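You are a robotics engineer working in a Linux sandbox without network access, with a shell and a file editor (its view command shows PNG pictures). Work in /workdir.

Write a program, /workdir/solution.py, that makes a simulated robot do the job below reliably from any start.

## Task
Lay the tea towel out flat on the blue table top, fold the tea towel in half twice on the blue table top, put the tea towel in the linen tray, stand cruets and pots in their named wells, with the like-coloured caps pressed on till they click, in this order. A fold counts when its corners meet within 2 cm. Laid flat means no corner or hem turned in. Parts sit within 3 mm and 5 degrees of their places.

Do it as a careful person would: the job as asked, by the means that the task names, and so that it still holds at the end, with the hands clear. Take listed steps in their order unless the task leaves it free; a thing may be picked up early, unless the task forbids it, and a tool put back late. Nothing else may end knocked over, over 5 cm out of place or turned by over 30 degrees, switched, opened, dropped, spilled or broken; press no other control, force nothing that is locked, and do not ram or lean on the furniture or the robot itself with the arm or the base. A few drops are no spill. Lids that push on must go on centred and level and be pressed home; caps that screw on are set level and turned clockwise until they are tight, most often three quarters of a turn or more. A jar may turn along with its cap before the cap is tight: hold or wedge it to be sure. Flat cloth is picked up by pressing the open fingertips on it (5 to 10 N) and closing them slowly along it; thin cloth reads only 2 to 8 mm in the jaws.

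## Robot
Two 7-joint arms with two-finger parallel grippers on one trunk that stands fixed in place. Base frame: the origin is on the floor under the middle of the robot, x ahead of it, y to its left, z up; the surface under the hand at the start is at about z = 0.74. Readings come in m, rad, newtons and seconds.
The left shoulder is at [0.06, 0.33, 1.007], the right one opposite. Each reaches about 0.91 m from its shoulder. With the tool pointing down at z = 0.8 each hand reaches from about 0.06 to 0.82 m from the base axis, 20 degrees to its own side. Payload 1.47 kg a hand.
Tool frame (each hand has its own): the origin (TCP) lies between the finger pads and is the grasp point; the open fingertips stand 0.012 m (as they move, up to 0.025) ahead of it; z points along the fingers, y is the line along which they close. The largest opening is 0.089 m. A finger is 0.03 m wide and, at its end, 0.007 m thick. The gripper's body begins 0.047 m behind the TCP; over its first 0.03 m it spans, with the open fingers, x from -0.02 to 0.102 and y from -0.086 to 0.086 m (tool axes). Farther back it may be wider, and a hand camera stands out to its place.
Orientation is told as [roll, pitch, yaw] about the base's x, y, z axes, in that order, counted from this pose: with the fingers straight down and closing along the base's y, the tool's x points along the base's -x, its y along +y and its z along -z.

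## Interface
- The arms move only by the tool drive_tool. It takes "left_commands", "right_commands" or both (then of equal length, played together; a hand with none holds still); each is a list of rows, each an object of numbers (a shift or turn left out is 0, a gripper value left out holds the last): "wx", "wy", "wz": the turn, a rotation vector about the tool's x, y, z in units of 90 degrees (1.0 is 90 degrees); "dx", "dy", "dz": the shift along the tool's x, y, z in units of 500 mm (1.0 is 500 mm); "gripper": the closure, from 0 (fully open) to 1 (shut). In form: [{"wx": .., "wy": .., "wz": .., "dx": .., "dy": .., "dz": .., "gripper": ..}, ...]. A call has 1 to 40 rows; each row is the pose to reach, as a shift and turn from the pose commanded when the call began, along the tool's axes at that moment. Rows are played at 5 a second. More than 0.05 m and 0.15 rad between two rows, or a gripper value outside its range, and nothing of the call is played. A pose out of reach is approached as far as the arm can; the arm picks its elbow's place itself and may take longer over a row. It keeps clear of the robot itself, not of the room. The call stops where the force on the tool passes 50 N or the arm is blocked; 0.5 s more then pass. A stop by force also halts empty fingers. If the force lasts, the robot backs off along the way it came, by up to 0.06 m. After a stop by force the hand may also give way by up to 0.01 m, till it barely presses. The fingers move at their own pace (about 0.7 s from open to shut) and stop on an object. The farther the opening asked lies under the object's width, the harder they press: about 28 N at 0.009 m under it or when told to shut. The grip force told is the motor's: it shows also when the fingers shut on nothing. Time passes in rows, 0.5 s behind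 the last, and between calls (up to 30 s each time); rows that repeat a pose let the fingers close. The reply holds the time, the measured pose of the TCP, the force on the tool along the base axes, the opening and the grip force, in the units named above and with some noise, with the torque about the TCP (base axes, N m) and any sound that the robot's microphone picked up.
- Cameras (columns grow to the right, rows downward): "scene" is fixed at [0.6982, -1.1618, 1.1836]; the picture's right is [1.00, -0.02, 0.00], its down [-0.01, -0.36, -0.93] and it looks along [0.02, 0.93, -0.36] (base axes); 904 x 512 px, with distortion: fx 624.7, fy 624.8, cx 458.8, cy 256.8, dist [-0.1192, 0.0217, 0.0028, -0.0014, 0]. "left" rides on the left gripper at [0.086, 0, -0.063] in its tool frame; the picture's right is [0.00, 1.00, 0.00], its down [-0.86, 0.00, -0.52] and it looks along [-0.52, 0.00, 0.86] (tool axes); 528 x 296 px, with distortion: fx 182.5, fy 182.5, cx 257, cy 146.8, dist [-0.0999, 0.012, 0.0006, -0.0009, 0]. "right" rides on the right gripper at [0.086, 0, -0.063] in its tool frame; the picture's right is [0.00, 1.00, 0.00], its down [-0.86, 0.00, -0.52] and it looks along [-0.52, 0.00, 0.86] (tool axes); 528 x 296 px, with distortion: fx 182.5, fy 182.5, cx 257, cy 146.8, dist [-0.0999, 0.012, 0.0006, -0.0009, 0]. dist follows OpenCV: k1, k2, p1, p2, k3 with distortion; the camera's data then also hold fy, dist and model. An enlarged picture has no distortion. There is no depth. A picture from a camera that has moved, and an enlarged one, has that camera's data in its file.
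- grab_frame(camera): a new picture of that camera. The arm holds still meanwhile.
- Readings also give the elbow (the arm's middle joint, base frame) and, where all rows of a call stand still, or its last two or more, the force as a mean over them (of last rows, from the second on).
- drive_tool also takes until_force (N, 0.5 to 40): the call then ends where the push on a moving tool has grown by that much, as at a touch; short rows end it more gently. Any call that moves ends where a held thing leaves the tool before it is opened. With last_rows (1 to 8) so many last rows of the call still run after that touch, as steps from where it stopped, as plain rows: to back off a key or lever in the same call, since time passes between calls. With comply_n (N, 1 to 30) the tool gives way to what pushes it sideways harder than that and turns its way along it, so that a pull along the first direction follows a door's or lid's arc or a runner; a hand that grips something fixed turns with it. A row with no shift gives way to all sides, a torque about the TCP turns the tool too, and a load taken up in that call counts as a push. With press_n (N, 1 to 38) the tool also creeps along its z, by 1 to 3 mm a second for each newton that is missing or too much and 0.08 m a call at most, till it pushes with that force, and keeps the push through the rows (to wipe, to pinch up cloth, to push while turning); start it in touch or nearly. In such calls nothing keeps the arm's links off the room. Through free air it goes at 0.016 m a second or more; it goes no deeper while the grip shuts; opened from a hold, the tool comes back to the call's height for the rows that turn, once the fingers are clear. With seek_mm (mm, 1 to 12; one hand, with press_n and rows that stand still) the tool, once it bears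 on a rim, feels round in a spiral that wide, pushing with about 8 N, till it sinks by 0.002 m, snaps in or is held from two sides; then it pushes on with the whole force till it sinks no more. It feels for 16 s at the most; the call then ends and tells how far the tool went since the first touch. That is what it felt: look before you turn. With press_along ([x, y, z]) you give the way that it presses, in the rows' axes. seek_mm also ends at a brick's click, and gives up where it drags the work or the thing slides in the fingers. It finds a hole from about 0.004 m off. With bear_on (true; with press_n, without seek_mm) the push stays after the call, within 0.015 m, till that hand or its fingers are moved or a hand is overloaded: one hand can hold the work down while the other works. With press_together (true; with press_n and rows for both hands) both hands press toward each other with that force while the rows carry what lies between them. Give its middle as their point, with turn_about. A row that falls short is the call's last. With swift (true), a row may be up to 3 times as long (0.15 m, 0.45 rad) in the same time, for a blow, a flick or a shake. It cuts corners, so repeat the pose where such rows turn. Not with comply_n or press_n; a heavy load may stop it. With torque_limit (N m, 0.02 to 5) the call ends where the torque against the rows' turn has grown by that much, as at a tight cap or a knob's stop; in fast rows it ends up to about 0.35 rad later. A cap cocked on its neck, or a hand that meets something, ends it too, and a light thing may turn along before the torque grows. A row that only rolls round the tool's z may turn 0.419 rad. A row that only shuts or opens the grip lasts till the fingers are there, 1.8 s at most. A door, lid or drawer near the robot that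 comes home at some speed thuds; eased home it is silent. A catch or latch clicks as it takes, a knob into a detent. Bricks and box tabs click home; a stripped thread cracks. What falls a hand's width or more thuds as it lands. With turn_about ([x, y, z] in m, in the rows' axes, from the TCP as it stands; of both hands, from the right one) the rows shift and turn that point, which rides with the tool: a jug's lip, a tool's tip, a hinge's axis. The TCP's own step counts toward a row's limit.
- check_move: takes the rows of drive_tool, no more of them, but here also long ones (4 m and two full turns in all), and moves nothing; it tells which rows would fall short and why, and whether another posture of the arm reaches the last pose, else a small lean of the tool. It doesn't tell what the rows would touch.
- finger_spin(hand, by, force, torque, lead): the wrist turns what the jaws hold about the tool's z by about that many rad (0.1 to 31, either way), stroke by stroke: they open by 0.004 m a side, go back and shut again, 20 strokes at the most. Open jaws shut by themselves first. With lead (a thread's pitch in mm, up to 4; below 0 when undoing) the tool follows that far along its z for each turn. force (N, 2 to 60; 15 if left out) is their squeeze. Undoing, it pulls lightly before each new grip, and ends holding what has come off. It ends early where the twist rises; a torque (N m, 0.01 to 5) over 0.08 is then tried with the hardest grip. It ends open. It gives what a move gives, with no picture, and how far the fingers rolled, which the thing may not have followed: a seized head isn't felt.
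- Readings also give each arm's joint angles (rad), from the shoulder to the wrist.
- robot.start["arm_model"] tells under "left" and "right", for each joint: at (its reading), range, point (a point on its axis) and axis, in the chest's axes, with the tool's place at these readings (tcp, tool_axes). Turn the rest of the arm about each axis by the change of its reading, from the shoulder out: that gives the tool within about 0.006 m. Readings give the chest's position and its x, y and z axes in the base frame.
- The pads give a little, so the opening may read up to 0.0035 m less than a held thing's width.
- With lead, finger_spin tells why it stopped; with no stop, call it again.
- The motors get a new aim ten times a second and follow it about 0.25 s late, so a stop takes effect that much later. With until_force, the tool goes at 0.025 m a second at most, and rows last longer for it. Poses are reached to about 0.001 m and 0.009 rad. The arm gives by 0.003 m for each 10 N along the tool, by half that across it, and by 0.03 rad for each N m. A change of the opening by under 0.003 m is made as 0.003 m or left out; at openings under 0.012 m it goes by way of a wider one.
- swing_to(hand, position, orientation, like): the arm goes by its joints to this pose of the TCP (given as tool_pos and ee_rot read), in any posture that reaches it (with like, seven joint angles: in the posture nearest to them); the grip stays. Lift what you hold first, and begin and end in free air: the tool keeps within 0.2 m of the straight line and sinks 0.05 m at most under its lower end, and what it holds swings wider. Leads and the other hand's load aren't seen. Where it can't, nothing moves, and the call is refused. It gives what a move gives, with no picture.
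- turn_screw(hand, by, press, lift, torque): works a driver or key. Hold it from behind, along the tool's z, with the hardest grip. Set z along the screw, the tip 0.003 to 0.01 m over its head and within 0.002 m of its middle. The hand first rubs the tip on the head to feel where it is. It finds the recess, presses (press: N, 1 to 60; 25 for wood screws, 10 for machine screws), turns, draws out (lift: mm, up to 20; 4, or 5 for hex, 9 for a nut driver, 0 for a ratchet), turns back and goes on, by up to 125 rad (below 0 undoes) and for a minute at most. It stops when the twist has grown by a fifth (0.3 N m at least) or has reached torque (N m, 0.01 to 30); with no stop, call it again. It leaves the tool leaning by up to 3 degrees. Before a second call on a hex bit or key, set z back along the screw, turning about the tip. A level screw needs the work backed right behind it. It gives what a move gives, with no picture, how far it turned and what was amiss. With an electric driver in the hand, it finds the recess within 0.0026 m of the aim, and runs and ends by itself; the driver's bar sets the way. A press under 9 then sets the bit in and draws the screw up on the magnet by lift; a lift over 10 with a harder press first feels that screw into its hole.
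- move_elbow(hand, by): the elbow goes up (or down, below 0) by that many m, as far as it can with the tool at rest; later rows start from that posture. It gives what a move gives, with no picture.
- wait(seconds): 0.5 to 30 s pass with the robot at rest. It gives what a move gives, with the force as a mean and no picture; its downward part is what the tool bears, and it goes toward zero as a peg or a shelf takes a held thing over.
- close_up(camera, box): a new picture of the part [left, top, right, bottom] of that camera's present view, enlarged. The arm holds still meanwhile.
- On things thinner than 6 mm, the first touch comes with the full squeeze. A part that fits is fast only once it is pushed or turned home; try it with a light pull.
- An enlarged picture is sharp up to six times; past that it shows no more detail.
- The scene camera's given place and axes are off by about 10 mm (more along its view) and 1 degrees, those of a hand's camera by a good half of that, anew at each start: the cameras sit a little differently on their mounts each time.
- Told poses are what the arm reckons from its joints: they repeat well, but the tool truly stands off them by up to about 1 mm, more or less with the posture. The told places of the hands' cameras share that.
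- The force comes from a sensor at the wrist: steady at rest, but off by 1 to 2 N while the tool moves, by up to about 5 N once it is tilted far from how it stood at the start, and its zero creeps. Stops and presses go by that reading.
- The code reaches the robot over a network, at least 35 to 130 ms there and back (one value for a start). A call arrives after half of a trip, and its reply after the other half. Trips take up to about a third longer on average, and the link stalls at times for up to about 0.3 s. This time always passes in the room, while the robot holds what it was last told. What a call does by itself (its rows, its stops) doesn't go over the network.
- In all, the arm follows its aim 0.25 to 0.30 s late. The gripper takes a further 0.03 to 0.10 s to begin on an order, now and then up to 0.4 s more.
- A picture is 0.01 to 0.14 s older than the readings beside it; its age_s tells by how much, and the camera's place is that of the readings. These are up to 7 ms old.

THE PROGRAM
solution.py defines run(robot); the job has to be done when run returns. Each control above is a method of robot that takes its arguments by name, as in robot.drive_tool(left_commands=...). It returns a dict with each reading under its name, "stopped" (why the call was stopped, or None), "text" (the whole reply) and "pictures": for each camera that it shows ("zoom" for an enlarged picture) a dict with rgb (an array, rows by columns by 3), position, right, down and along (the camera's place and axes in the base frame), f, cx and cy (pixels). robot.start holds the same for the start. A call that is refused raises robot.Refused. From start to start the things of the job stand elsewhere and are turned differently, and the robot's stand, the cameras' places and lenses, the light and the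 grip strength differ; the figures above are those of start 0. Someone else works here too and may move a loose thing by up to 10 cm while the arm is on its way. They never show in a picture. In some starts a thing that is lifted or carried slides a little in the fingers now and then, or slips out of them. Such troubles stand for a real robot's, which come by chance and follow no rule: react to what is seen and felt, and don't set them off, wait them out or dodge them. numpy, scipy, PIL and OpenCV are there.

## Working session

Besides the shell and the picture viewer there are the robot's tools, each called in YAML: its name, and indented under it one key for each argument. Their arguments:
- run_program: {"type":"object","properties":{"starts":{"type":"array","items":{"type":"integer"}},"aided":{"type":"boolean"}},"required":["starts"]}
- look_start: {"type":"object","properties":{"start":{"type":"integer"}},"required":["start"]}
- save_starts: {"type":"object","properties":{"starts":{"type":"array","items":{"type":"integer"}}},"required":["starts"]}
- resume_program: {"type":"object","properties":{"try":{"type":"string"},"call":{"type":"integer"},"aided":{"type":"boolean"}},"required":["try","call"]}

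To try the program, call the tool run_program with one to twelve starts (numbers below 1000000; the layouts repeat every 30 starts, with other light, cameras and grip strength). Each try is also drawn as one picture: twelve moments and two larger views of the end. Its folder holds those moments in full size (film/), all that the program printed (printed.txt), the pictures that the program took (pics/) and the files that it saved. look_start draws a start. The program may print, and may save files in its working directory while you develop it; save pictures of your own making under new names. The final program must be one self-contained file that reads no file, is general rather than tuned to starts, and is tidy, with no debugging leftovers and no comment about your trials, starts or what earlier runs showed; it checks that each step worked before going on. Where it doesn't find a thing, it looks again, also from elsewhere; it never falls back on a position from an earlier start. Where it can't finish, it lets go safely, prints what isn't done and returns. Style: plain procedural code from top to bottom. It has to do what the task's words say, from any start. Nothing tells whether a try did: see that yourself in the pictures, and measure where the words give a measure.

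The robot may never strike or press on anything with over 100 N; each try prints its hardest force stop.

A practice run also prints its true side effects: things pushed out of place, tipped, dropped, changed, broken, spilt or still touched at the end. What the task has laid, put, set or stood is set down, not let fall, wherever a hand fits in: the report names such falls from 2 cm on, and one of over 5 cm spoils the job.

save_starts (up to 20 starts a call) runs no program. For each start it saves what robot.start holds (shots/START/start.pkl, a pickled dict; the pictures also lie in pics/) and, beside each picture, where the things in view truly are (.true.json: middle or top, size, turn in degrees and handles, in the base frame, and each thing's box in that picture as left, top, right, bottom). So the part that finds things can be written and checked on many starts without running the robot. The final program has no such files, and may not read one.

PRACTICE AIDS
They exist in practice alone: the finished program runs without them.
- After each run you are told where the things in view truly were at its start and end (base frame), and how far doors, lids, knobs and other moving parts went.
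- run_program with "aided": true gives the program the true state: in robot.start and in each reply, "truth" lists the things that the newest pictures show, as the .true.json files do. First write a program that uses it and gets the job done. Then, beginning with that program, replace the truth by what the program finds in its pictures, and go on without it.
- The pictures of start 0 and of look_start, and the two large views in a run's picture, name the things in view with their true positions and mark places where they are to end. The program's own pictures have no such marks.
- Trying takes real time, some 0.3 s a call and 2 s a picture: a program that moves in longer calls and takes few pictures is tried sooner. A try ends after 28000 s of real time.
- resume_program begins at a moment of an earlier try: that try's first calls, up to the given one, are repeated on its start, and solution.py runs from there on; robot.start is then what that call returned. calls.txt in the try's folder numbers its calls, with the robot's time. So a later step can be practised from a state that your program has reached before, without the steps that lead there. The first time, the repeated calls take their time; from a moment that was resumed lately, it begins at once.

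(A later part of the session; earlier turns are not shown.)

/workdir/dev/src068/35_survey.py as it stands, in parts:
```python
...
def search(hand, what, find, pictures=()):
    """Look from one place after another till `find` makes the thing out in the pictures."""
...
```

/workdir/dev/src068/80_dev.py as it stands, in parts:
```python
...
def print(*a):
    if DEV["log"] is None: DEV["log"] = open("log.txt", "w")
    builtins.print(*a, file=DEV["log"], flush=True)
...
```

```bash
cd /workdir; cat zs.py; cat t/os.py; cat mont.py; ls runs/068_start81/pics | sed -n 1,200p | tr '\n' ' '
```

```text
# zs.py run starts regex offset cols width : the close-ups taken right after log lines that match
import sys,re,glob,subprocess,os
run,starts,rx=sys.argv[1],sys.argv[2].split(','),sys.argv[3]; offs=[int(x) for x in sys.argv[4].split(',')]; files=[]
for s in starts:
    d=f'runs/{run}_start{s}'; n=0; hits=[]
    for l in open(d+'/log.txt'):
        m=re.match(r'(\d+) ',l)
        if m: n=int(m.group(1))
        if re.search(rx,l): hits.append(n)
    pics=sorted(glob.glob(d+'/pics/*_zoom.png')); nums=[int(l.split()[0]) for l in open(d+'/calls.txt') if 'close_up' in l]
    for n in hits[:int(os.environ.get('N',1))] if 'LAST' not in os.environ else hits[-1:]:
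        i=next((k for k,x in enumerate(nums) if x>n),len(nums))
        files+=[pics[min(i+o,len(pics)-1)] for o in offs]
subprocess.run(['python3','mont.py',sys.argv[5],sys.argv[6]]+files)
# os.py run starts regex which(-1 last o-picture before the match) cols width
import sys,re,glob,subprocess,os,cv2
run,starts,rx=sys.argv[1],sys.argv[2].split(','),sys.argv[3]; offs=[int(x) for x in sys.argv[4].split(',')]; files=[]
for s in starts:
    d=f'runs/{run}_start{s}'; n=0; hits=[]
    for l in open(d+'/log.txt'):
        m=re.match(r'(\d+) ',l)
        if m: n=int(m.group(1))
        if re.search(rx,l): hits.append(n)
    pics=sorted(glob.glob(d+'/o[0-9]*.png'),key=lambda p:int(p.split('/o')[-1][:-4])); nums=[int(p.split('/o')[-1][:-4]) for p in pics]
    for n in hits[:int(os.environ.get('N',9))]:
        i=next((k for k,x in enumerate(nums) if x>n+1),len(nums))
        for o in offs:
            p=pics[max(0,min(i+o,len(pics)-1))]; im=cv2.imread(p); cv2.putText(im,f'{s}:{p.split("/o")[-1][:-4]}',(5,25),0,0.9,(255,255,255),2)
            q=f'/tmp/os{len(files)}.png'; cv2.imwrite(q,im); files.append(q)
subprocess.run(['python3','mont.py',sys.argv[5],sys.argv[6]]+files)
import sys,cv2,numpy as np
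# mont.py cols width files...
cols,w=int(sys.argv[1]),int(sys.argv[2]); h=w*2//3; ims=[]
for f in sys.argv[3:]:
    im=cv2.imread(f); s=min(w/im.shape[1],h/im.shape[0]); im=cv2.resize(im,None,fx=s,fy=s,interpolation=cv2.INTER_AREA)[:h,:w]
    im=np.clip(im.astype(float)*min(2.2,205/np.percentile(im,95)),0,255).astype(np.uint8)
    o=np.zeros((h,w,3),np.uint8); o[:im.shape[0],:im.shape[1]]=im; cv2.putText(o,f.replace('runs/','').replace('pics/','')[:-4],(3,12),0,0.45,(0,255,255),1); ims.append(o)
while len(ims)%cols: ims.append(np.zeros_like(ims[0]))
cv2.imwrite('v.png',np.vstack([np.hstack(ims[i:i+cols]) for i in range(0,len(ims),cols)]))
000_left.json 000_left.png 000_right.json 000_right.png 000_scene.json 000_scene.png 005_left.json 005_left.png 006_right.json 006_right.png 008_left.json 008_left.png 009_right.json 009_right.png 012_zoom.json 012_zoom.png 013_zoom.json 013_zoom.png 014_zoom.json 014_zoom.png 015_zoom.json 015_zoom.png 016_zoom.json 016_zoom.png 017_zoom.json 017_zoom.png 019_zoom.json 019_zoom.png 020_zoom.json 020_zoom.png 021_zoom.json 021_zoom.png 022_zoom.json 022_zoom.png 024_zoom.json 024_zoom.png 025_zoom.json 025_zoom.png 027_zoom.json 027_zoom.png 028_zoom.json 028_zoom.png 029_zoom.json 029_zoom.png 030_zoom.json 030_zoom.png 031_zoom.json 031_zoom.png 032_zoom.json 032_zoom.png 038_zoom.json 038_zoom.png 039_zoom.json 039_zoom.png 040_zoom.json 040_zoom.png 042_zoom.json 042_zoom.png 043_zoom.json 043_zoom.png 044_zoom.json 044_zoom.png 047_zoom.json 047_zoom.png 048_zoom.json 048_zoom.png 049_zoom.json 049_zoom.png 054_left.json 054_left.png 058_zoom.json 058_zoom.png 060_zoom.json 060_zoom.png 063_zoom.json 063_zoom.png 078_zoom.json 078_zoom.png 081_zoom.json 081_zoom.png 096_zoom.json 096_zoom.png 107_left.json 107_left.png 109_left.json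 109_left.png 112_left.json 112_left.png 114_left.json 114_left.png 116_left.json 116_left.png 128_right.json 128_right.png 131_right.json 131_right.png 133_right.json 133_right.png 135_right.json 135_right.png 137_right.json 137_right.png 151_zoom.json 151_zoom.png 162_right.json 162_right.png 164_right.json 164_right.png 167_right.json 167_right.png 170_right.json 170_right.png 172_right.json 172_right.png 185_zoom.json 185_zoom.png 199_zoom.json 199_zoom.png 201_zoom.json 201_zoom.png 207_zoom.json 207_zoom.png 223_zoom.json 223_zoom.png 224_zoom.json 224_zoom.png 229_zoom.json 229_zoom.png 232_zoom.json 232_zoom.png 241_right.json 241_right.png 244_right.json 244_right.png 246_right.json 246_right.png 248_right.json 248_right.png 250_right.json 250_right.png 262_zoom.json 262_zoom.png 271_left.json 271_left.png 273_left.json 273_left.png 276_left.json 276_left.png 278_left.json 278_left.png 280_left.json 280_left.png 292_zoom.json 292_zoom.png 305_zoom.json 305_zoom.png 308_zoom.json 308_zoom.png 313_zoom.json 313_zoom.png 328_zoom.json 328_zoom.png 339_zoom.json 339_zoom.png 350_zoom.json 350_zoom.png 357_zoom.json 357_zoom.png 359_zoom.json 359_zoom.png 360_zoom.json 360_zoom.png 362_zoom.json 362_zoom.png 364_zoom.json 364_zoom.png 366_zoom.json 366_zoom.png 371_zoom.json 371_zoom.png 382_zoom.json 382_zoom.png 385_left.json 385_left.png 394_zoom.json 394_zoom.png 400_zoom.json 400_zoom.png 403_left.json 403_left.png 405_zoom.json 405_zoom.png 409_left.json 409_left.png 410_zoom.json 410_zoom.png 414_zoom.json 414_zoom.png 416_zoom.json 416_zoom.png 
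```

```bash
cd /workdir; LAST=1 python3 zs.py 068 72,81,82,79 'set_gap<fold_by_hem' -1,0,1,2 4 480
```

```text
(no output)
```

View /workdir/v.png

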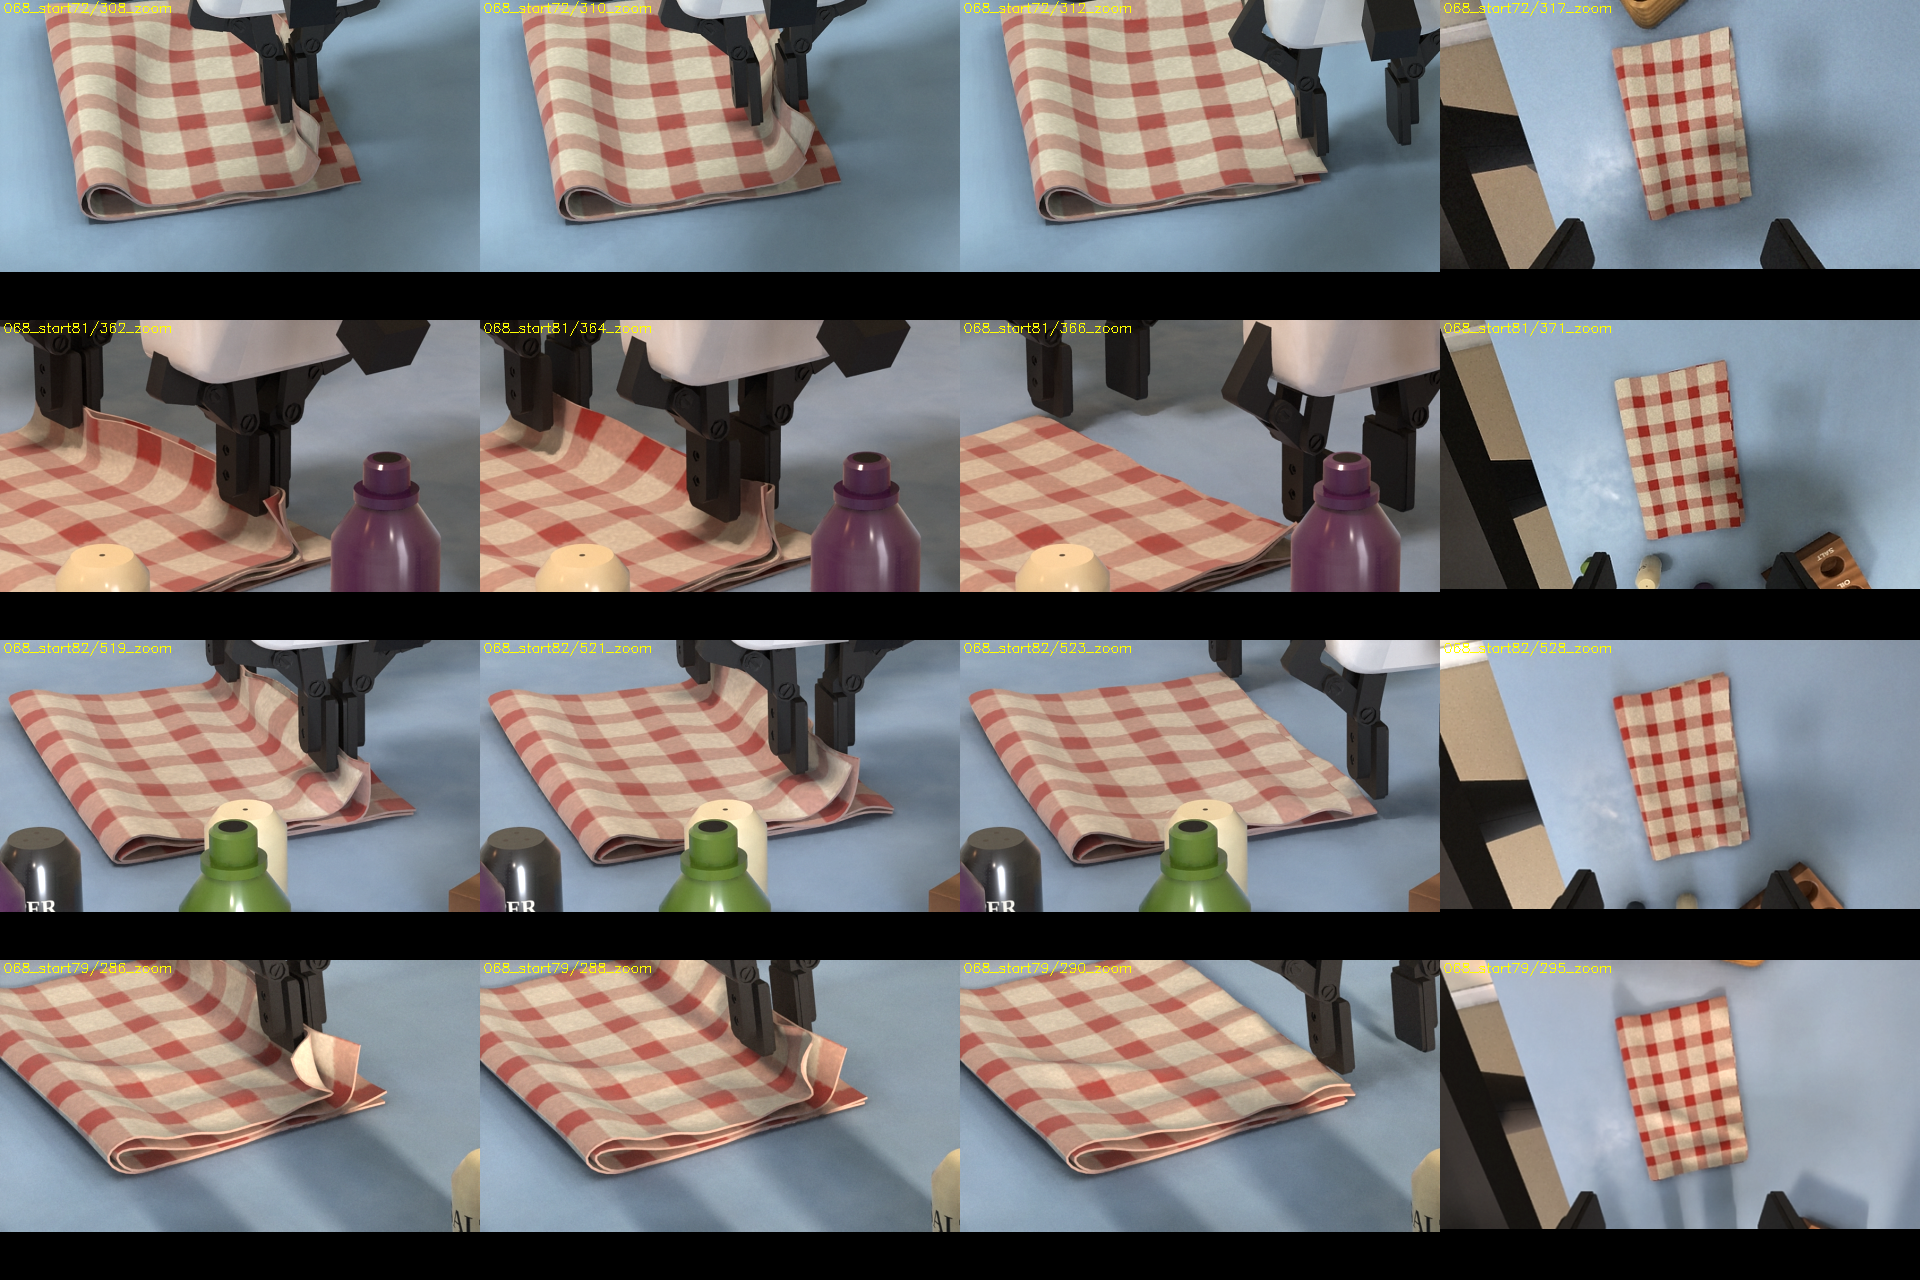

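```bash
cd /workdir; cat > t/f2t.py <<'EOF'
import sys,re,glob,numpy as np
for run in sys.argv[1:]:
  for d in sorted(glob.glob(f'runs/{run}_start*')):
    L=open(d+'/log.txt').read().split('\n'); 
    st=re.search(r"^STATE (.*)",'\n'.join(L),re.M)
    S=eval(st.group(1),{'array':lambda x,dtype=None:np.array(x),'np':np,'float32':np.float32}) if st else None
    def C(l): return np.array(eval(re.search(r' C(\[\[.*\]\])',l).group(1)))
    for i,l in enumerate(L):
        if not l.startswith('AIM'): continue
        pre=next(C(x) for x in L[i::-1] if 'swing<scoop' in x)
        gr=next(x for x in L[i::-1] if 'set_gap<scoop' in x); g=C(gr)
        land=next(x for x in L[i:] if 'lead<fold' in x); 
        try: aft=next(C(x) for x in L[i:] if re.search('rise<(fold_by|open_ahead)',x))
        except StopIteration: continue
        end=next((C(x) for x in L[i:] if 'open_ahead<put_in_tray' in x),None)
        near=[k for k in np.argsort(pre[:,0])[:2]]; far=[k for k in range(4) if k not in near]
        far.sort(key=lambda k:pre[k,2]); # bottom first
        pair={0:3,3:0,1:2,2:1}
        # the near corner of the bottom layer: neighbour along the short side
        nb={0:1,1:0,2:3,3:2}
        outer=nb[far[0]]; inner=nb[far[1]]
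        b=aft[far].mean(0)*[1,1,0]; la=C(land)
        I=lambda x:'%4d%4d%3d'%tuple(np.round(x))
        m3=lambda c:max(np.linalg.norm(a-b) for a in c for b in c)
        print(d[5:8],d[14:],'fr%.2f'%S['table'][0][0],'F%s'%re.findall(r'g[\d.]+/(\d+)',gr)[-1],'| pre o-i',I(pre[outer]-pre[inner]),'| gz %d %d'%(g[outer,2],g[inner,2]),'| land o',I(la[outer]-b),'i',I(la[inner]-b),'| aft o',I(aft[outer]-b),'i',I(aft[inner]-b),'b',I(aft[far[1]]-aft[far[0]]),'| 3D %d'%m3(aft), 'end %d'%m3(end) if end is not None else '')
EOF
python3 t/f2t.py 063 068
```

```text
063 60 fr0.38 F28 | pre o-i   -2   2  0 | gz 27 30 | land o  -25   6 34 i  -19   1 35 | aft o   -3  -2  6 i    4  -2  5 b    0  -2  2 | 3D 7 end 15
063 61 fr0.38 F27 | pre o-i    2   1 -2 | gz 28 31 | land o  -26   5 30 i  -20   5 33 | aft o  -12   0  8 i    8   3  7 b   -3   0  6 | 3D 20 end 13
063 62 fr0.33 F28 | pre o-i   -3   2-10 | gz 28 31 | land o  -23   6 32 i   -8   8 29 | aft o   -4   4  6 i    4   2  3 b    2  -1  2 | 3D 8 end 8
063 64 fr0.33 F28 | pre o-i   -2   3 -6 | gz 27 32 | land o  -25   2 27 i  -19   0 31 | aft o   -9   0  6 i    1  -2  4 b    2  -3  1 | 3D 10 end 13
063 65 fr0.23 F28 | pre o-i   -2   2 -1 | gz 31 37 | land o  -20  10 33 i  -20   8 39 | aft o  -16   4  7 i    6   6 12 b   -3  -1  1 | 3D 23 
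063 66 fr0.28 F27 | pre o-i    0   0 -3 | gz 27 30 | land o  -29   7 31 i  -15   9 32 | aft o  -19   2  6 i    9   6  3 b   -2   0  2 | 3D 28 end 10
063 67 fr0.43 F28 | pre o-i    7   1 -1 | gz 24 33 | land o  -26   7 27 i  -24   8 37 | aft o   -2   4 10 i   12   4  8 b   -7  -2  0 | 3D 16 end 17
063 68 fr0.28 F4 | pre o-i  -16 -15-27 | gz 31 19 | land o  -20   8 35 i  -21  24 22 | aft o   -7   4 28 i  -10  20 13 b    0  -1  2 | 3D 28 end 29
063 69 fr0.38 F28 | pre o-i   -7   3 -4 | gz 26 25 | land o  -18   8 29 i  -12   6 30 | aft o   -2   6  7 i   -2   2  6 b    5   1  4 | 3D 9 end 11
068 70 fr0.38 F28 | pre o-i  -10  16 -2 | gz 30 22 | land o  -24  19 35 i  -12   3 29 | aft o    4  24 11 i   -2   0 10 b    7  -2  2 | 3D 26 end 23
068 71 fr0.38 F22 | pre o-i   -2   2 -1 | gz 29 30 | land o  -24   3 34 i  -22   1 34 | aft o    1   3  6 i    8   0  3 b    0  -2  2 | 3D 8 end 10
068 72 fr0.33 F25 | pre o-i   11  -7  0 | gz 15 25 | land o  -18  -2 22 i  -17   6 39 | aft o  -10  -3  7 i    9   4  6 b  -10  -4  2 | 3D 20 end 27
068 73 fr0.38 F28 | pre o-i   -7  -8-12 | gz 30 30 | land o  -28   5 33 i  -16  16 26 | aft o   -4   1 10 i    2   3  3 b   -1  -2  3 | 3D 9 end 13
068 76 fr0.33 F23 | pre o-i  -11   2 -5 | gz 30 23 | land o  -24   5 34 i  -16   2 25 | aft o   -6   2  8 i   -8   1  6 b    7   2  0 | 3D 13 end 13
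068 79 fr0.28 F22 | pre o-i    0  -1 -5 | gz 27 31 | land o  -46  14 33 i   -8   8 33 | aft o    4   4  8 i    8   4  2 b    1  -1  2 | 3D 9 end 12
068 80 fr0.23 F28 | pre o-i   -1   1 -1 | gz 26 31 | land o  -19   8 28 i  -10   8 34 | aft o   -6   1  8 i    3   1  9 b   -2  -2  0 | 3D 9 
068 81 fr0.29 F28 | pre o-i   -6  -4 -2 | gz 28 27 | land o  -38  14 33 i  -34   8 32 | aft o   -8  -2 20 i    0   4 17 b    1  -1  2 | 3D 20 end 24
068 82 fr0.33 F28 | pre o-i    0   4 -4 | gz 26 31 | land o  -31  -2 28 i  -21  -2 33 | aft o  -16 -18  4 i   -1  -8  1 b    0  -3  1 | 3D 25 end 270
068 82 fr0.33 F28 | pre o-i    0   2 -2 | gz 25 30 | land o  -28  -4 28 i  -26  -4 33 | aft o  -16 -10  7 i   -2  -7  4 b    1   0  1 | 3D 19 end 23
068 83 fr0.33 F28 | pre o-i    1   5 -2 | gz 26 30 | land o  -20   8 29 i  -18   6 36 | aft o    0   4  6 i   10   2  4 b   -1  -3  2 | 3D 10 end 13
068 84 fr0.38 F28 | pre o-i   -3   7  0 | gz 30 30 | land o  -22   6 32 i  -20   0 33 | aft o   -6   4  6 i    0  -4  4 b    1  -1  2 | 3D 9 end 12
```

```bash
cd /workdir; cat > t/f1t.py <<'EOF'
import sys,re,glob,numpy as np
for run in sys.argv[1:]:
  for d in sorted(glob.glob(f'runs/{run}_start*')):
    L=open(d+'/log.txt').read().split('\n')
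    for i,l in enumerate(L):
        if not l.startswith('STAGE fold1'): continue
        blk=[]
        for x in L[i+1:]:
            blk.append(x)
            if x.startswith(('MATCH','The towel','Beginning')): break
        fit=[x for x in L[i-4:i] if x.startswith('LOOK')]
        print(d[5:8],d[14:],[x for x in blk if x.startswith('GRIP')][:1],re.findall(r'g[\d.]+/(\d+)',next(x for x in blk if 'set_gap<pinch' in x)),[x for x in blk if x.startswith('FIT')][:1],blk[-1][:40].replace(', ',','))
EOF
python3 t/f1t.py 063 068 | tr -s ' ' | cut -c1-200; grep -A22 -m1 "STAGE fold1" runs/068_start70/log.txt | cut -c1-220;  grep -A22 -m1 "STAGE fold1" runs/068_start73/log.txt | cut -c1-220
```

```text
063 60 ['GRIP [0.0029, 0.0023]'] ['4', '28'] ['FIT [238. 315.] [242. 243. 316. 320.] [4. 0. 3. 1.] [-4. 4.]'] MATCH [[2,0],[2,2]] max 318
063 61 ['GRIP [0.0029, 0.0024]'] ['11', '17'] ['FIT [236. 313.] [239. 238. 312. 316.] [5. 6. 4. 5.] [-5. 2.]'] MATCH [[1,1],[-2,2]] max 317
063 62 ['GRIP [0.0025, 0.0019]'] ['28', '28'] ['FIT [239. 316.] [241. 240. 315. 321.] [2. 6. 3. 2.] [-4. 4.]'] MATCH [[-1,-1],[-2,-4]] max 318
063 63 ['GRIP [0.0024, 0.0024]'] ['23', '10'] ['FIT [239. 324.] [239. 252. 319. 340.] [ 6. 15. 2. 0.] [-12. 13.]'] MATCH [[-30,26],[6,26]] max 343
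063 64 ['GRIP [0.0023, 0.0023]'] ['9', '28'] ['FIT [238. 316.] [241. 240. 318. 320.] [1. 7. 1. 1.] [-5. 2.]'] MATCH [[-3,-3],[-3,-1]] max 318
063 65 ['GRIP [0.0024, 0.0024]'] ['14', '14'] ['FIT [236. 315.] [241. 240. 315. 318.] [5. 6. 5. 1.] [-5. 3.]'] MATCH [[1,-3],[2,1]] max 319
063 66 ['GRIP [0.0029, 0.0025]'] ['10', '12'] ['FIT [236. 312.] [240. 237. 311. 317.] [5. 7. 6. 7.] [-7. 2.]'] MATCH [[0,1],[0,1]] max 318
063 67 ['GRIP [0.0025, 0.0025]'] ['11', '13'] ['FIT [236. 318.] [237. 239. 314. 324.] [6. 6. 2. 4.] [-7. 4.]'] MATCH [[0,8],[-3,9]] max 322
063 68 ['GRIP [0.0024, 0.0024]'] ['24', '17'] ['FIT [236. 315.] [239. 240. 314. 319.] [9. 5. 3. 4.] [-7. 2.]'] MATCH [[-16,17],[1,1]] max 316
063 69 ['GRIP [0.0024, 0.0024]'] ['28', '21'] ['FIT [234. 315.] [239. 236. 313. 320.] [5. 5. 6. 1.] [-5. 2.]'] MATCH [[-1,4],[4,7]] max 321
063 78 ['GRIP [0.0023, 0.0023]'] ['26', '22'] ['FIT [238. 315.] [242. 240. 316. 318.] [4. 3. 1. 2.] [-3. 3.]'] MATCH [[0,-2],[3,0]] max 318
063 78 ['GRIP [0.0023, 0.0023]'] ['28', '27'] ['FIT [238. 321.] [240. 241. 317. 328.] [5. 4. 1. 8.] [-6. 6.]'] MATCH [[16,13],[0,11]] max 327
068 70 ['GRIP [0.0024, 0.0024]'] ['12', '10'] ['FIT [239. 326.] [239. 248. 320. 341.] [ 7. 14. 4. 1.] [-11. 13.]'] MATCH [[-27,23],[5,24]] max 341
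068 70 ['GRIP [0.0036, 0.0024]'] ['6', '11'] ['FIT [238. 320.] [239. 241. 320. 325.] [7. 4. 2. 5.] [-5. 6.]'] MATCH [[-17,-9],[-2,-8]] max 326
068 71 ['GRIP [0.0025, 0.0025]'] ['21', '22'] ['FIT [236. 313.] [240. 240. 312. 319.] [6. 5. 5. 2.] [-7. 3.]'] MATCH [[2,-1],[2,2]] max 319
068 72 ['GRIP [0.0024, 0.0024]'] ['25', '24'] ['FIT [235. 319.] [235. 239. 319. 327.] [10. 7. 2. 7.] [-7. 5.]'] MATCH [[4,-10],[-9,-10]] max 326
068 73 ['GRIP [0.0024, 0.0024]'] ['28', '12'] ['FIT [239. 322.] [251. 239. 317. 332.] [10. 7. 1. 7.] [-8. 9.]'] MATCH [[-35,-18],[1,-17]] max 332
068 73 ['GRIP [0.0024, 0.0024]'] ['28', '9'] ['FIT [235. 313.] [237. 237. 312. 317.] [7. 9. 5. 8.] [-8. 1.]'] MATCH [[-2,1],[7,-7]] max 316
068 76 ['GRIP [0.0023, 0.0023]'] ['22', '22'] ['FIT [236. 319.] [240. 240. 315. 326.] [6. 6. 4. 3.] [-5. 4.]'] MATCH [[3,13],[-2,7]] max 325
068 79 ['GRIP [0.0029, 0.0023]'] ['8', '17'] ['FIT [234. 312.] [241. 236. 312. 316.] [7. 7. 4. 5.] [-6. 3.]'] MATCH [[-1,-2],[1,0]] max 317
068 80 ['GRIP [0.0029, 0.002]'] ['10', '28'] ['FIT [236. 316.] [239. 239. 316. 319.] [5. 6. 4. 2.] [-5. 2.]'] MATCH [[2,-2],[1,1]] max 318
068 81 ['GRIP [0.0023, 0.0023]'] ['21', '12'] ['FIT [238. 322.] [240. 253. 315. 334.] [ 7. 12. 7. 0.] [-11. 12.]'] MATCH [[-30,20],[6,24]] max 335
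068 81 ['GRIP [0.0023, 0.0023]'] ['28', '22'] ['FIT [237. 314.] [239. 238. 309. 320.] [9. 2. 5. 4.] [-7. 2.]'] MATCH [[-3,5],[1,1]] max 318
068 82 ['GRIP [0.0025, 0.0025]'] ['29', '18'] ['FIT [235. 314.] [240. 239. 312. 318.] [4. 8. 4. 3.] [-6. 4.]'] MATCH [[-3,-1],[-4,0]] max 317
068 82 ['GRIP [0.0025, 0.0025]'] ['24', '28'] ['FIT [235. 313.] [240. 240. 312. 317.] [5. 6. 3. 3.] [-6. 3.]'] MATCH [[0,1],[-2,0]] max 316
068 83 ['GRIP [0.0024, 0.0024]'] ['28', '21'] ['FIT [239. 315.] [243. 241. 317. 320.] [3. 4. 3. 1.] [-4. 4.]'] MATCH [[4,-2],[4,-1]] max 319
068 84 ['GRIP [0.0022, 0.0022]'] ['28', '19'] ['FIT [235. 313.] [238. 239. 313. 317.] [6. 6. 5. 4.] [-7. 2.]'] MATCH [[1,1],[8,2]] max 319
STAGE fold1
CORNER [0.879 0.085] 40 90 3.5 3.0 0.77
CORNER [0.415 0.097] 131 92 2.2 2.7 0.48
CORNER [ 0.862 -0.224] -49 92 6.4 6.1 1.43
CORNER [ 0.405 -0.218] -137 86 3.0 2.3 0.67
169 fly<pinch t310/856 L[647,58,815] F[0,0,0] g44.0/0 R[636,-188,815] F[0,0,0] g43.6/0 C[[463,-165,3],[474,148,1],[8,158,1],[1,-160,6]] o0.99
170 pinch<fold_by_middle t312/860 L[646,59,768] F[0,0,0] g43.6/0 R[637,-188,768] F[0,0,0] g43.6/0 C[[463,-165,3],[474,148,1],[8,158,1],[1,-160,6]] o0.99
171 pinch<fold_by_middle t316/878 L[648,57,765] F[-2,1,9] g2.4/12 R[637,-188,767] F[0,0,7] g2.4/9 C[[453,-166,4],[461,148,1],[23,155,1],[24,-162,6]] o0.92
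TORQUE [([0.07, 0.08, 0.0], array([ 1.6, -1.3, -2.7])), ([-0.03, 0.03, 0.0], array([ 0.9, -0.1, -1.3]))]
172 squeeze<pinch t322/908 L[648,57,765] F[0,0,4] g2.4/12 R[637,-188,767] F[0,0,4] g2.4/9 C[[453,-166,4],[461,148,1],[23,155,1],[24,-162,6]] o0.92
173 set_gap<pinch t323/911 L[648,57,765] F[0,0,4] g2.4/12 R[637,-188,767] F[0,0,4] g2.4/10 C[[453,-166,4],[461,148,1],[23,155,1],[24,-162,6]] o0.92
GRIP [0.0024, 0.0024]
174 trail<fold_by_middle t326/928 L[586,59,1016] F[0,0,0] g2.4/12 R[577,-183,1017] F[0,0,0] g2.4/9 C[[168,-141,13],[185,160,32],[176,146,28],[150,-163,46]] o0.06
175 trail<fold_by_middle t329/944 L[330,61,943] F[0,0,0] g2.4/12 R[330,-183,944] F[0,0,0] g2.4/9 C[[-78,-140,-60],[-89,162,-42],[-92,147,-45],[-108,-158,-27]] o0.07
176 trail<fold_by_middle t332/970 L[636,62,778] F[0,0,0] g2.4/12 R[636,-182,777] F[0,0,1] g2.4/9 C[[3,-146,1],[15,172,3],[10,148,3],[29,-169,6]] o0.51
177 open_ahead<fold_by_middle t334/979 L[687,62,779] F[0,0,0] g59.6/0 R[686,-182,777] F[0,0,0] g59.6/0 C[[2,-146,1],[15,172,3],[10,148,3],[29,-169,6]] o0.52
178 rise<open_ahead t336/981 L[684,64,964] F[0,0,0] g59.6/0 R[686,-182,965] F[0,0,0] g59.6/0 C[[2,-146,1],[15,172,3],[10,148,3],[29,-169,6]] o0.52
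179 swing<rest t339/985 L[420,300,1120] F[1,0,0] g59.6/0 C[[2,-146,1],[15,172,3],[10,148,3],[29,-169,6]] o0.52
180 swing<rest t342/989 R[370,-520,1120] F[0,0,0] g59.6/0 C[[2,-146,1],[15,172,3],[10,148,3],[29,-169,6]] o0.52
181 fly<look_down_on t346/992 R[534,-120,1018] F[0,0,0] g88.8/0 C[[2,-146,1],[15,172,3],[10,148,3],[29,-169,6]] o0.52
LOOK [[2, -146], [15, 172], [10, 148], [29, -169]] 0.52
FRONT 192 0.37949999999999895
FIT [239. 326.] [239. 248. 320. 341.] [ 7. 14.  4.  1.] [-11.  13.]
STAGE fold1
CORNER [0.867 0.18 ] 49 90 4.2 3.2 0.94
CORNER [0.417 0.179] 133 90 4.0 4.6 0.88
CORNER [ 0.879 -0.132] -42 88 2.2 4.8 0.74
CORNER [ 0.409 -0.13 ] -137 86 5.1 4.8 1.12
178 fly<pinch t319/1072 L[644,147,815] F[0,0,0] g43.9/0 R[646,-99,815] F[0,0,0] g43.7/0 C[[3,173,1],[-2,-143,1],[472,-142,1],[459,168,6]] o0.98
179 pinch<fold_by_middle t321/1075 L[643,148,768] F[0,0,0] g43.9/0 R[645,-98,768] F[0,0,0] g43.7/0 C[[3,173,1],[-2,-143,1],[472,-142,1],[459,168,6]] o0.98
180 pinch<fold_by_middle t325/1092 L[646,147,767] F[1,0,8] g2.4/28 R[646,-98,766] F[0,0,8] g2.4/11 C[[12,168,1],[20,-147,1],[457,-140,1],[443,171,6]] o0.92
TORQUE [([0.0, -0.07, 0.0], array([ 2.6, -1.1, -1.3])), ([-0.01, 0.0, 0.0], array([ 1.5,  0.5, -1.8]))]
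181 squeeze<pinch t331/1113 L[644,147,767] F[1,0,4] g2.4/28 R[646,-98,766] F[0,0,4] g2.4/11 C[[12,168,1],[20,-147,1],[457,-139,1],[442,171,6]] o0.92
182 set_gap<pinch t332/1116 L[644,147,767] F[1,0,4] g2.4/28 R[646,-98,766] F[0,0,4] g2.4/12 C[[12,168,1],[20,-147,1],[457,-139,1],[442,171,6]] o0.92
GRIP [0.0024, 0.0024]
183 trail<fold_by_middle t335/1133 L[584,146,1016] F[0,0,0] g2.4/28 R[584,-98,1016] F[0,0,0] g2.4/11 C[[169,156,11],[173,-148,34],[183,-134,28],[194,169,46]] o0.06
184 trail<fold_by_middle t339/1152 L[331,132,944] F[0,0,0] g2.4/28 R[331,-110,944] F[0,0,0] g2.4/11 C[[-59,142,-61],[-76,-161,-39],[-66,-147,-43],[-52,157,-24]] o0.07
185 trail<fold_by_middle t342/1178 L[637,130,778] F[0,0,0] g2.4/28 R[635,-111,776] F[0,0,0] g2.4/11 C[[-7,147,1],[10,-167,1],[9,-150,1],[28,165,1]] o0.50
186 open_ahead<fold_by_middle t345/1188 L[686,131,778] F[0,0,0] g59.5/0 R[685,-111,776] F[0,0,0] g60.5/0 C[[-7,147,1],[10,-167,1],[9,-150,1],[28,165,1]] o0.52
187 rise<open_ahead t346/1191 L[685,130,964] F[0,0,0] g59.5/0 R[684,-112,964] F[0,0,0] g60.5/0 C[[-7,147,1],[10,-167,1],[9,-150,1],[28,165,1]] o0.52
188 swing<rest t349/1194 L[419,300,1120] F[0,0,0] g59.5/0 C[[-7,147,1],[10,-167,1],[9,-150,1],[28,165,1]] o0.52
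189 swing<rest t352/1197 R[370,-520,1120] F[0,0,0] g60.5/0 C[[-7,147,1],[10,-167,1],[9,-150,1],[28,165,1]] o0.52
190 fly<look_down_on t356/1201 R[537,-51,1018] F[0,0,0] g88.8/0 C[[-7,147,1],[10,-167,1],[9,-150,1],[28,165,1]] o0.52
LOOK [[-7, 147], [10, -167], [9, -150], [28, 165]] 0.52
FRONT 129 0.38099999999999895
FIT [239. 322.] [251. 239. 317. 332.] [10.  7.  1.  7.] [-8.  9.]
```

```bash
cd /workdir; for d in runs/063_start* runs/068_start*; do echo "${d:14} $(grep -m1 -A0 '^FRONT' $d/log.txt | cut -d' ' -f3 | cut -c1-5) $(grep 'set_gap<scoop' $d/log.txt | grep -oE 'L\[[0-9,-]+\].*R\[[0-9,-]+\]' | sed -E 's/ F[^R]*R/ R/' | tr '\n' ' ') $(grep -E '^(FAR|AIM)' $d/log.txt | cut -c1-22 | tr '\n' ' ' | tr -s ' ') $(grep -A12 '^AIM' $d/log.txt | grep '^FIT' | cut -c16-70| tr -s ' ' | tr '\n' ' ')"; done; grep -A14 "^AIM" runs/068_start82/log.txt | head -8 | cut -c1-200
```

```text
60 0.379 L[385,77,782] R[383,-77,782]  FAR left [-2. 1.] FAR right [2.5 2.5] AIM 1.0954838455646296   [165. 165. 242. 249.] [1. 0. 0. 1.] [-2. 6.] 
61 0.380 L[385,76,781] R[384,-77,782]  FAR left [-0.5 -0.5] FAR right [-0.5 -0.5] AIM 0.5672701006112248   [159. 164. 238. 245.] [4. 1. 3. 3.] [-4. 3.] 
62 0.328 L[333,77,783] R[333,-77,781]  FAR left [-0.5 1. ] FAR right [-0.5 -0.5] AIM 1.4228022434195964   [159. 164. 240. 248.] [5. 2. 3. 1.] [-4. 5.] 
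63 0.379   
64 0.332 L[336,77,782] R[336,-77,782]  FAR left [1. 1.] FAR right [-2. -0.5] AIM 0.5242298442437345   [159. 161. 239. 245.] [5. 1. 2. 1.] [-5. 4.] 
65 0.229 L[234,77,782] R[234,-77,782]  FAR left [-0.5 -3.5] FAR right [-3.5 1. ] AIM -0.741576407535362   [159. 166. 244. 248.] [3. 1. 3. 1.] [-3. 5.] 
66 0.280 L[283,77,782] R[283,-78,782]  FAR left [-2. 2.5] FAR right [2.5 2.5] AIM 1.099430298384732   [158. 165. 239. 248.] [5. 1. 6. 2.] [-4. 5.] 
67 0.428 L[431,77,782] R[432,-77,782]  FAR left [ 1. -3.5] FAR right [-2. 1.] AIM -0.065976461027375   [162. 165. 243. 249.] [2. 3. 4. 2.] [-4. 6.] 
68 0.280 L[284,78,782] R[283,-78,782]  FAR left [-2. 2.5] FAR right [-0.5 4. ] AIM 0.3658232649572284   [159. 160. 239. 248.] [3. 0. 4. 1.] [-3. 5.] 
69 0.379 L[382,68,781] R[381,-86,782]  FAR left [-2. 1.] FAR right [-3.5 -0.5] AIM 0.5070535618191769   [158. 161. 242. 245.] [4. 0. 2. 4.] [-3. 4.] 
78 0.278 L[283,53,782] R[285,-101,782] L[283,51,782] R[287,-104,784]   
89    
70 0.380 L[384,76,781] R[384,-77,783]  FAR left [ 1. -5.] FAR right [-6.5 -2. ] AIM -0.374299199092135   [161. 163. 253. 250.] [5. 2. 3. 1.] [-4. 12.] 
71 0.380 L[384,77,782] R[385,-76,781]  FAR left [ 1. -2.] FAR right [1. 2.5] AIM 0.4868386088083838   [162. 165. 240. 249.] [1. 2. 2. 1.] [-3. 6.] 
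72 0.329 L[334,8,781] R[334,-146,782]  FAR left [ 4. -9.5] FAR right [-3.5 4. ] AIM 0.7473000089242703   [162. 164. 242. 248.] [1. 1. 7. 3.] [-6. 6.] 
73 0.380 L[384,78,782] R[383,-77,782]  FAR left [-3.5 1. ] FAR right [-2. 1.] AIM 0.3663924636706923   [156. 164. 239. 246.] [6. 2. 4. 2.] [-4. 4.] 
76 0.331 L[334,78,782] R[334,-77,782]  FAR left [-6.5 1. ] FAR right [-8. 4.] AIM 1.9978703062701157   [161. 166. 240. 249.] [2. 3. 3. 3.] [-2. 7.] 
79 0.280 L[283,24,781] R[283,-130,781]  FAR left [1. 1.] FAR right [ 2.5 -0.5] AIM 0.3675239500246903   [157. 163. 237. 243.] [6. 1. 5. 3.] [-5. 3.] 
80 0.229 L[232,77,782] R[231,-77,782]  FAR left [ 2.5 -3.5] FAR right [-0.5 2.5] AIM -0.210300270676555   [162. 164. 243. 245.] [1. 1. 1. 1.] [-1. 4.] 
81 0.278 L[282,77,781] R[282,-77,782]  FAR left [-2. 1.] FAR right [2.5 1. ] AIM 1.8074338014468054   [159. 165. 243. 245.] [2. 1. 3. 2.] [-2. 4.] 
82 0.332 L[336,77,782] R[336,-77,782] L[336,76,782] R[336,-77,782]  FAR left [-3.5 4. ] FAR right [2.5 1. ] AIM 1.9975589410033763 FAR left [-5. 7.] FAR right [ 5.5 -0.5] AIM 2.5038314891789213   [162. 162. 252. 246.] [3. 1. 4. 5.] [-4. 7.]  [161. 161. 248. 248.] [3. 1. 1. 1.] [-3. 5.] 
83 0.328 L[332,77,782] R[332,-77,782]  FAR left [1. 1.] FAR right [1. 2.5] AIM 0.7293781308062819   [163. 166. 245. 248.] [2. 1. 1. 1.] [-1. 5.] 
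84 0.380 L[384,77,782] R[386,-77,782]  FAR left [-0.5 1. ] FAR right [2.5 1. ] AIM 1.6117572373583897   [161. 161. 239. 242.] [2. 2. 2. 2.] [-2. 2.] 
85 0.278   
AIM 1.9975589410033763 0.11809576
271 lead<fold_by_hem t526/1930 L[611,80,785] F[0,0,0] g2.8/28 R[616,-73,785] F[0,0,0] g2.5/28 C[[293,-150,2],[271,-152,33],[261,-152,28],[292,-148,1]] o0.26
273 set_gap<fold_by_hem t527/1937 L[611,80,785] F[0,0,0] g13.7/0 R[616,-73,785] F[0,0,0] g13.7/0 C[[292,-150,2],[278,-152,33],[271,-150,28],[292,-148,1]] o0.26
275 fold_by_hem<put_towel_away t530/1950 L[666,110,775] F[0,0,0] g39.5/0 R[673,-101,774] F[0,0,0] g39.5/0 C[[292,-151,2],[291,-158,1],[276,-167,4],[292,-148,1]] o0.27
277 rise<fold_by_hem t532/1959 L[666,109,964] F[0,0,0] g39.5/0 R[673,-102,965] F[0,0,0] g39.5/0 C[[292,-151,2],[291,-158,1],[276,-167,4],[292,-148,1]] o0.27
278 swing<rest t535/1963 L[420,300,1120] F[0,0,0] g39.5/0 C[[292,-151,2],[291,-158,1],[276,-167,4],[292,-148,1]] o0.27
SPLIT
279 swing<swing t537/1967 R[521,-310,1071] F[0,0,-1] g39.5/0 C[[292,-151,2],[291,-158,1],[276,-167,4],[292,-148,1]] o0.27
```

```bash
cd /workdir; python3 t/os.py 068 85,70,73,81 '^(STAGE fold1|The towel is not done: (a corner|the towel does not lie))' -1 5 384; grep -E "^(span|LOW|STAGE|The towel|LOOK)|take_lowest_corner<|let_go<take" runs/068_start80/log.txt | sed -n '/swing_to/,$p' | cut -c1-200
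```

```text
The towel is not done: swing_to was refused (it found no way there; nothing moved).
STAGE flatten
266 take_lowest_corner<take_opposite_corners t536/1773 L[504,102,1529] F[-1,1,-3] g4.9/28 R[449,-281,1176] F[0,0,0] g88.7/0 C[[280,34,725],[235,74,626],[244,29,651],[263,34,665]] o0.10
The towel is not done: the towel does not hang free.
STAGE flatten
295 take_lowest_corner<take_opposite_corners t591/2059 L[450,280,1175] F[0,0,0] g50.0/0 R[498,-103,1531] F[0,-1,-1] g5.9/23 C[[239,-71,650],[167,-54,606],[205,-74,606],[234,-78,625]] o0.08
LOW [ 0.002  0.053 -0.02 ] true [-0.02  -0.023 -0.472]
307 take_lowest_corner<take_opposite_corners t606/2133 L[502,-61,1045] F[1,2,-2] g88.7/0 C[[222,-97,355],[137,-65,325],[184,-98,316],[210,-106,334]] o0.07
310 take_lowest_corner<take_opposite_corners t618/2196 L[460,64,1214] F[0,0,0] g5.2/5 R[460,-124,1215] F[0,0,0] g5.9/22 C[[129,1,341],[114,89,455],[127,63,352],[133,38,343]] o0.09
span 0.22582599665451225 [0.0052, 0.0059]
314 take_lowest_corner<take_opposite_corners t626/2247 L[500,100,1531] F[-1,1,-2] g5.2/4 R[449,-281,1176] F[0,0,0] g88.7/0 C[[248,91,682],[216,114,727],[213,109,699],[249,114,699]] o0.08
LOW [-0.069  0.019 -0.105] true [ 0.027 -0.041 -0.407]
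326 take_lowest_corner<take_opposite_corners t641/2319 R[477,68,1024] F[0,0,0] g88.7/0 C[[238,80,373],[214,122,443],[205,97,404],[236,109,389]] o0.08
329 take_lowest_corner<take_opposite_corners t652/2373 L[460,74,1214] F[0,0,-1] g5.2/4 R[460,-135,1215] F[0,0,0] g2.0/28 C[[161,-5,353],[161,100,388],[147,74,349],[163,33,348]] o0.12
span 0.28610072368790507 [0.0052, 0.002]
333 take_lowest_corner<take_opposite_corners t661/2428 L[450,281,1176] F[0,0,0] g88.7/0 R[500,-101,1531] F[0,-1,0] g2.0/28 C[[183,11,641],[173,-75,454],[156,-75,457],[191,7,641]] o0.09
LOW [0.004 0.003 0.002] true [-0.054 -0.017 -0.478]
345 take_lowest_corner<take_opposite_corners t676/2491 L[470,-104,1060] F[0,2,-2] g88.7/0 C[[220,2,496],[148,-68,309],[156,-87,303],[217,0,482]] o0.09
348 take_lowest_corner<take_opposite_corners t683/2529 L[460,119,1215] F[0,0,-1] g3.2/28 R[461,-180,1215] F[0,0,0] g2.0/28 C[[205,-29,346],[150,158,453],[149,145,430],[209,-7,346]] o0.17
span 0.3885754621442454 [0.0032, 0.002]
352 take_lowest_corner<take_opposite_corners t693/2587 L[500,100,1531] F[-1,1,-2] g3.2/28 R[450,-280,1176] F[0,0,0] g88.7/0 C[[221,124,597],[210,129,778],[224,108,773],[206,149,590]] o0.11
LOW [-0.043 -0.143 -0.088] true [ 0.005  0.025 -0.42 ]
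364 take_lowest_corner<take_opposite_corners t707/2658 R[482,-28,1027] F[0,-1,-1] g88.7/0 C[[227,118,369],[209,129,570],[216,112,551],[214,145,360]] o0.11
367 take_lowest_corner<take_opposite_corners t719/2711 L[460,115,1215] F[-1,0,0] g3.2/28 R[460,-174,1215] F[0,0,0] g4.0/4 C[[155,-53,316],[150,154,453],[150,142,430],[134,-58,308]] o0.15
span 0.3775508533354944 [0.0032, 0.004]
371 take_lowest_corner<take_opposite_corners t728/2774 L[451,280,1175] F[0,0,0] g88.4/0 R[500,-100,1531] F[0,0,-1] g4.0/4 C[[207,-74,658],[183,10,469],[151,-33,469],[211,-81,650]] o0.09
LOW [0.013 0.033 0.006] true [-0.055  0.013 -0.49 ]
383 take_lowest_corner<take_opposite_corners t743/2859 L[478,-44,1052] F[0,2,-2] g88.4/0 C[[228,-63,470],[167,6,296],[148,-49,290],[232,-68,464]] o0.11
386 take_lowest_corner<take_opposite_corners t755/2918 L[460,115,1214] F[0,0,0] g4.9/3 R[461,-175,1216] F[0,0,0] g3.6/4 C[[142,-45,314],[157,160,503],[152,164,431],[150,-34,318]] o0.14
span 0.3642543430974485 [0.0049, 0.004]
390 take_lowest_corner<take_opposite_corners t764/2966 L[500,101,1530] F[-1,2,-3] g2.9/28 R[450,-280,1175] F[0,0,0] g88.7/0 C[[206,99,573],[165,133,816],[221,137,765],[187,100,591]] o0.10
LOW [-0.032 -0.072 -0.083] true [ 0.002 -0.014 -0.461]
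402 take_lowest_corner<take_opposite_corners t779/3050 R[490,4,992] F[0,-1,0] g88.7/0 C[[212,107,319],[198,116,607],[213,142,536],[190,129,344]] o0.09
405 take_lowest_corner<take_opposite_corners t785/3090 L[460,118,1215] F[0,0,-1] g2.9/28 R[461,-179,1216] F[0,-1,0] g10.1/21 C[[143,-75,314],[158,133,505],[149,173,441],[132,-51,314]] o0.16
span 0.36702618985941565 [0.0029, 0.0101]
The towel is not done: the towel's opposite corners were not found.
```

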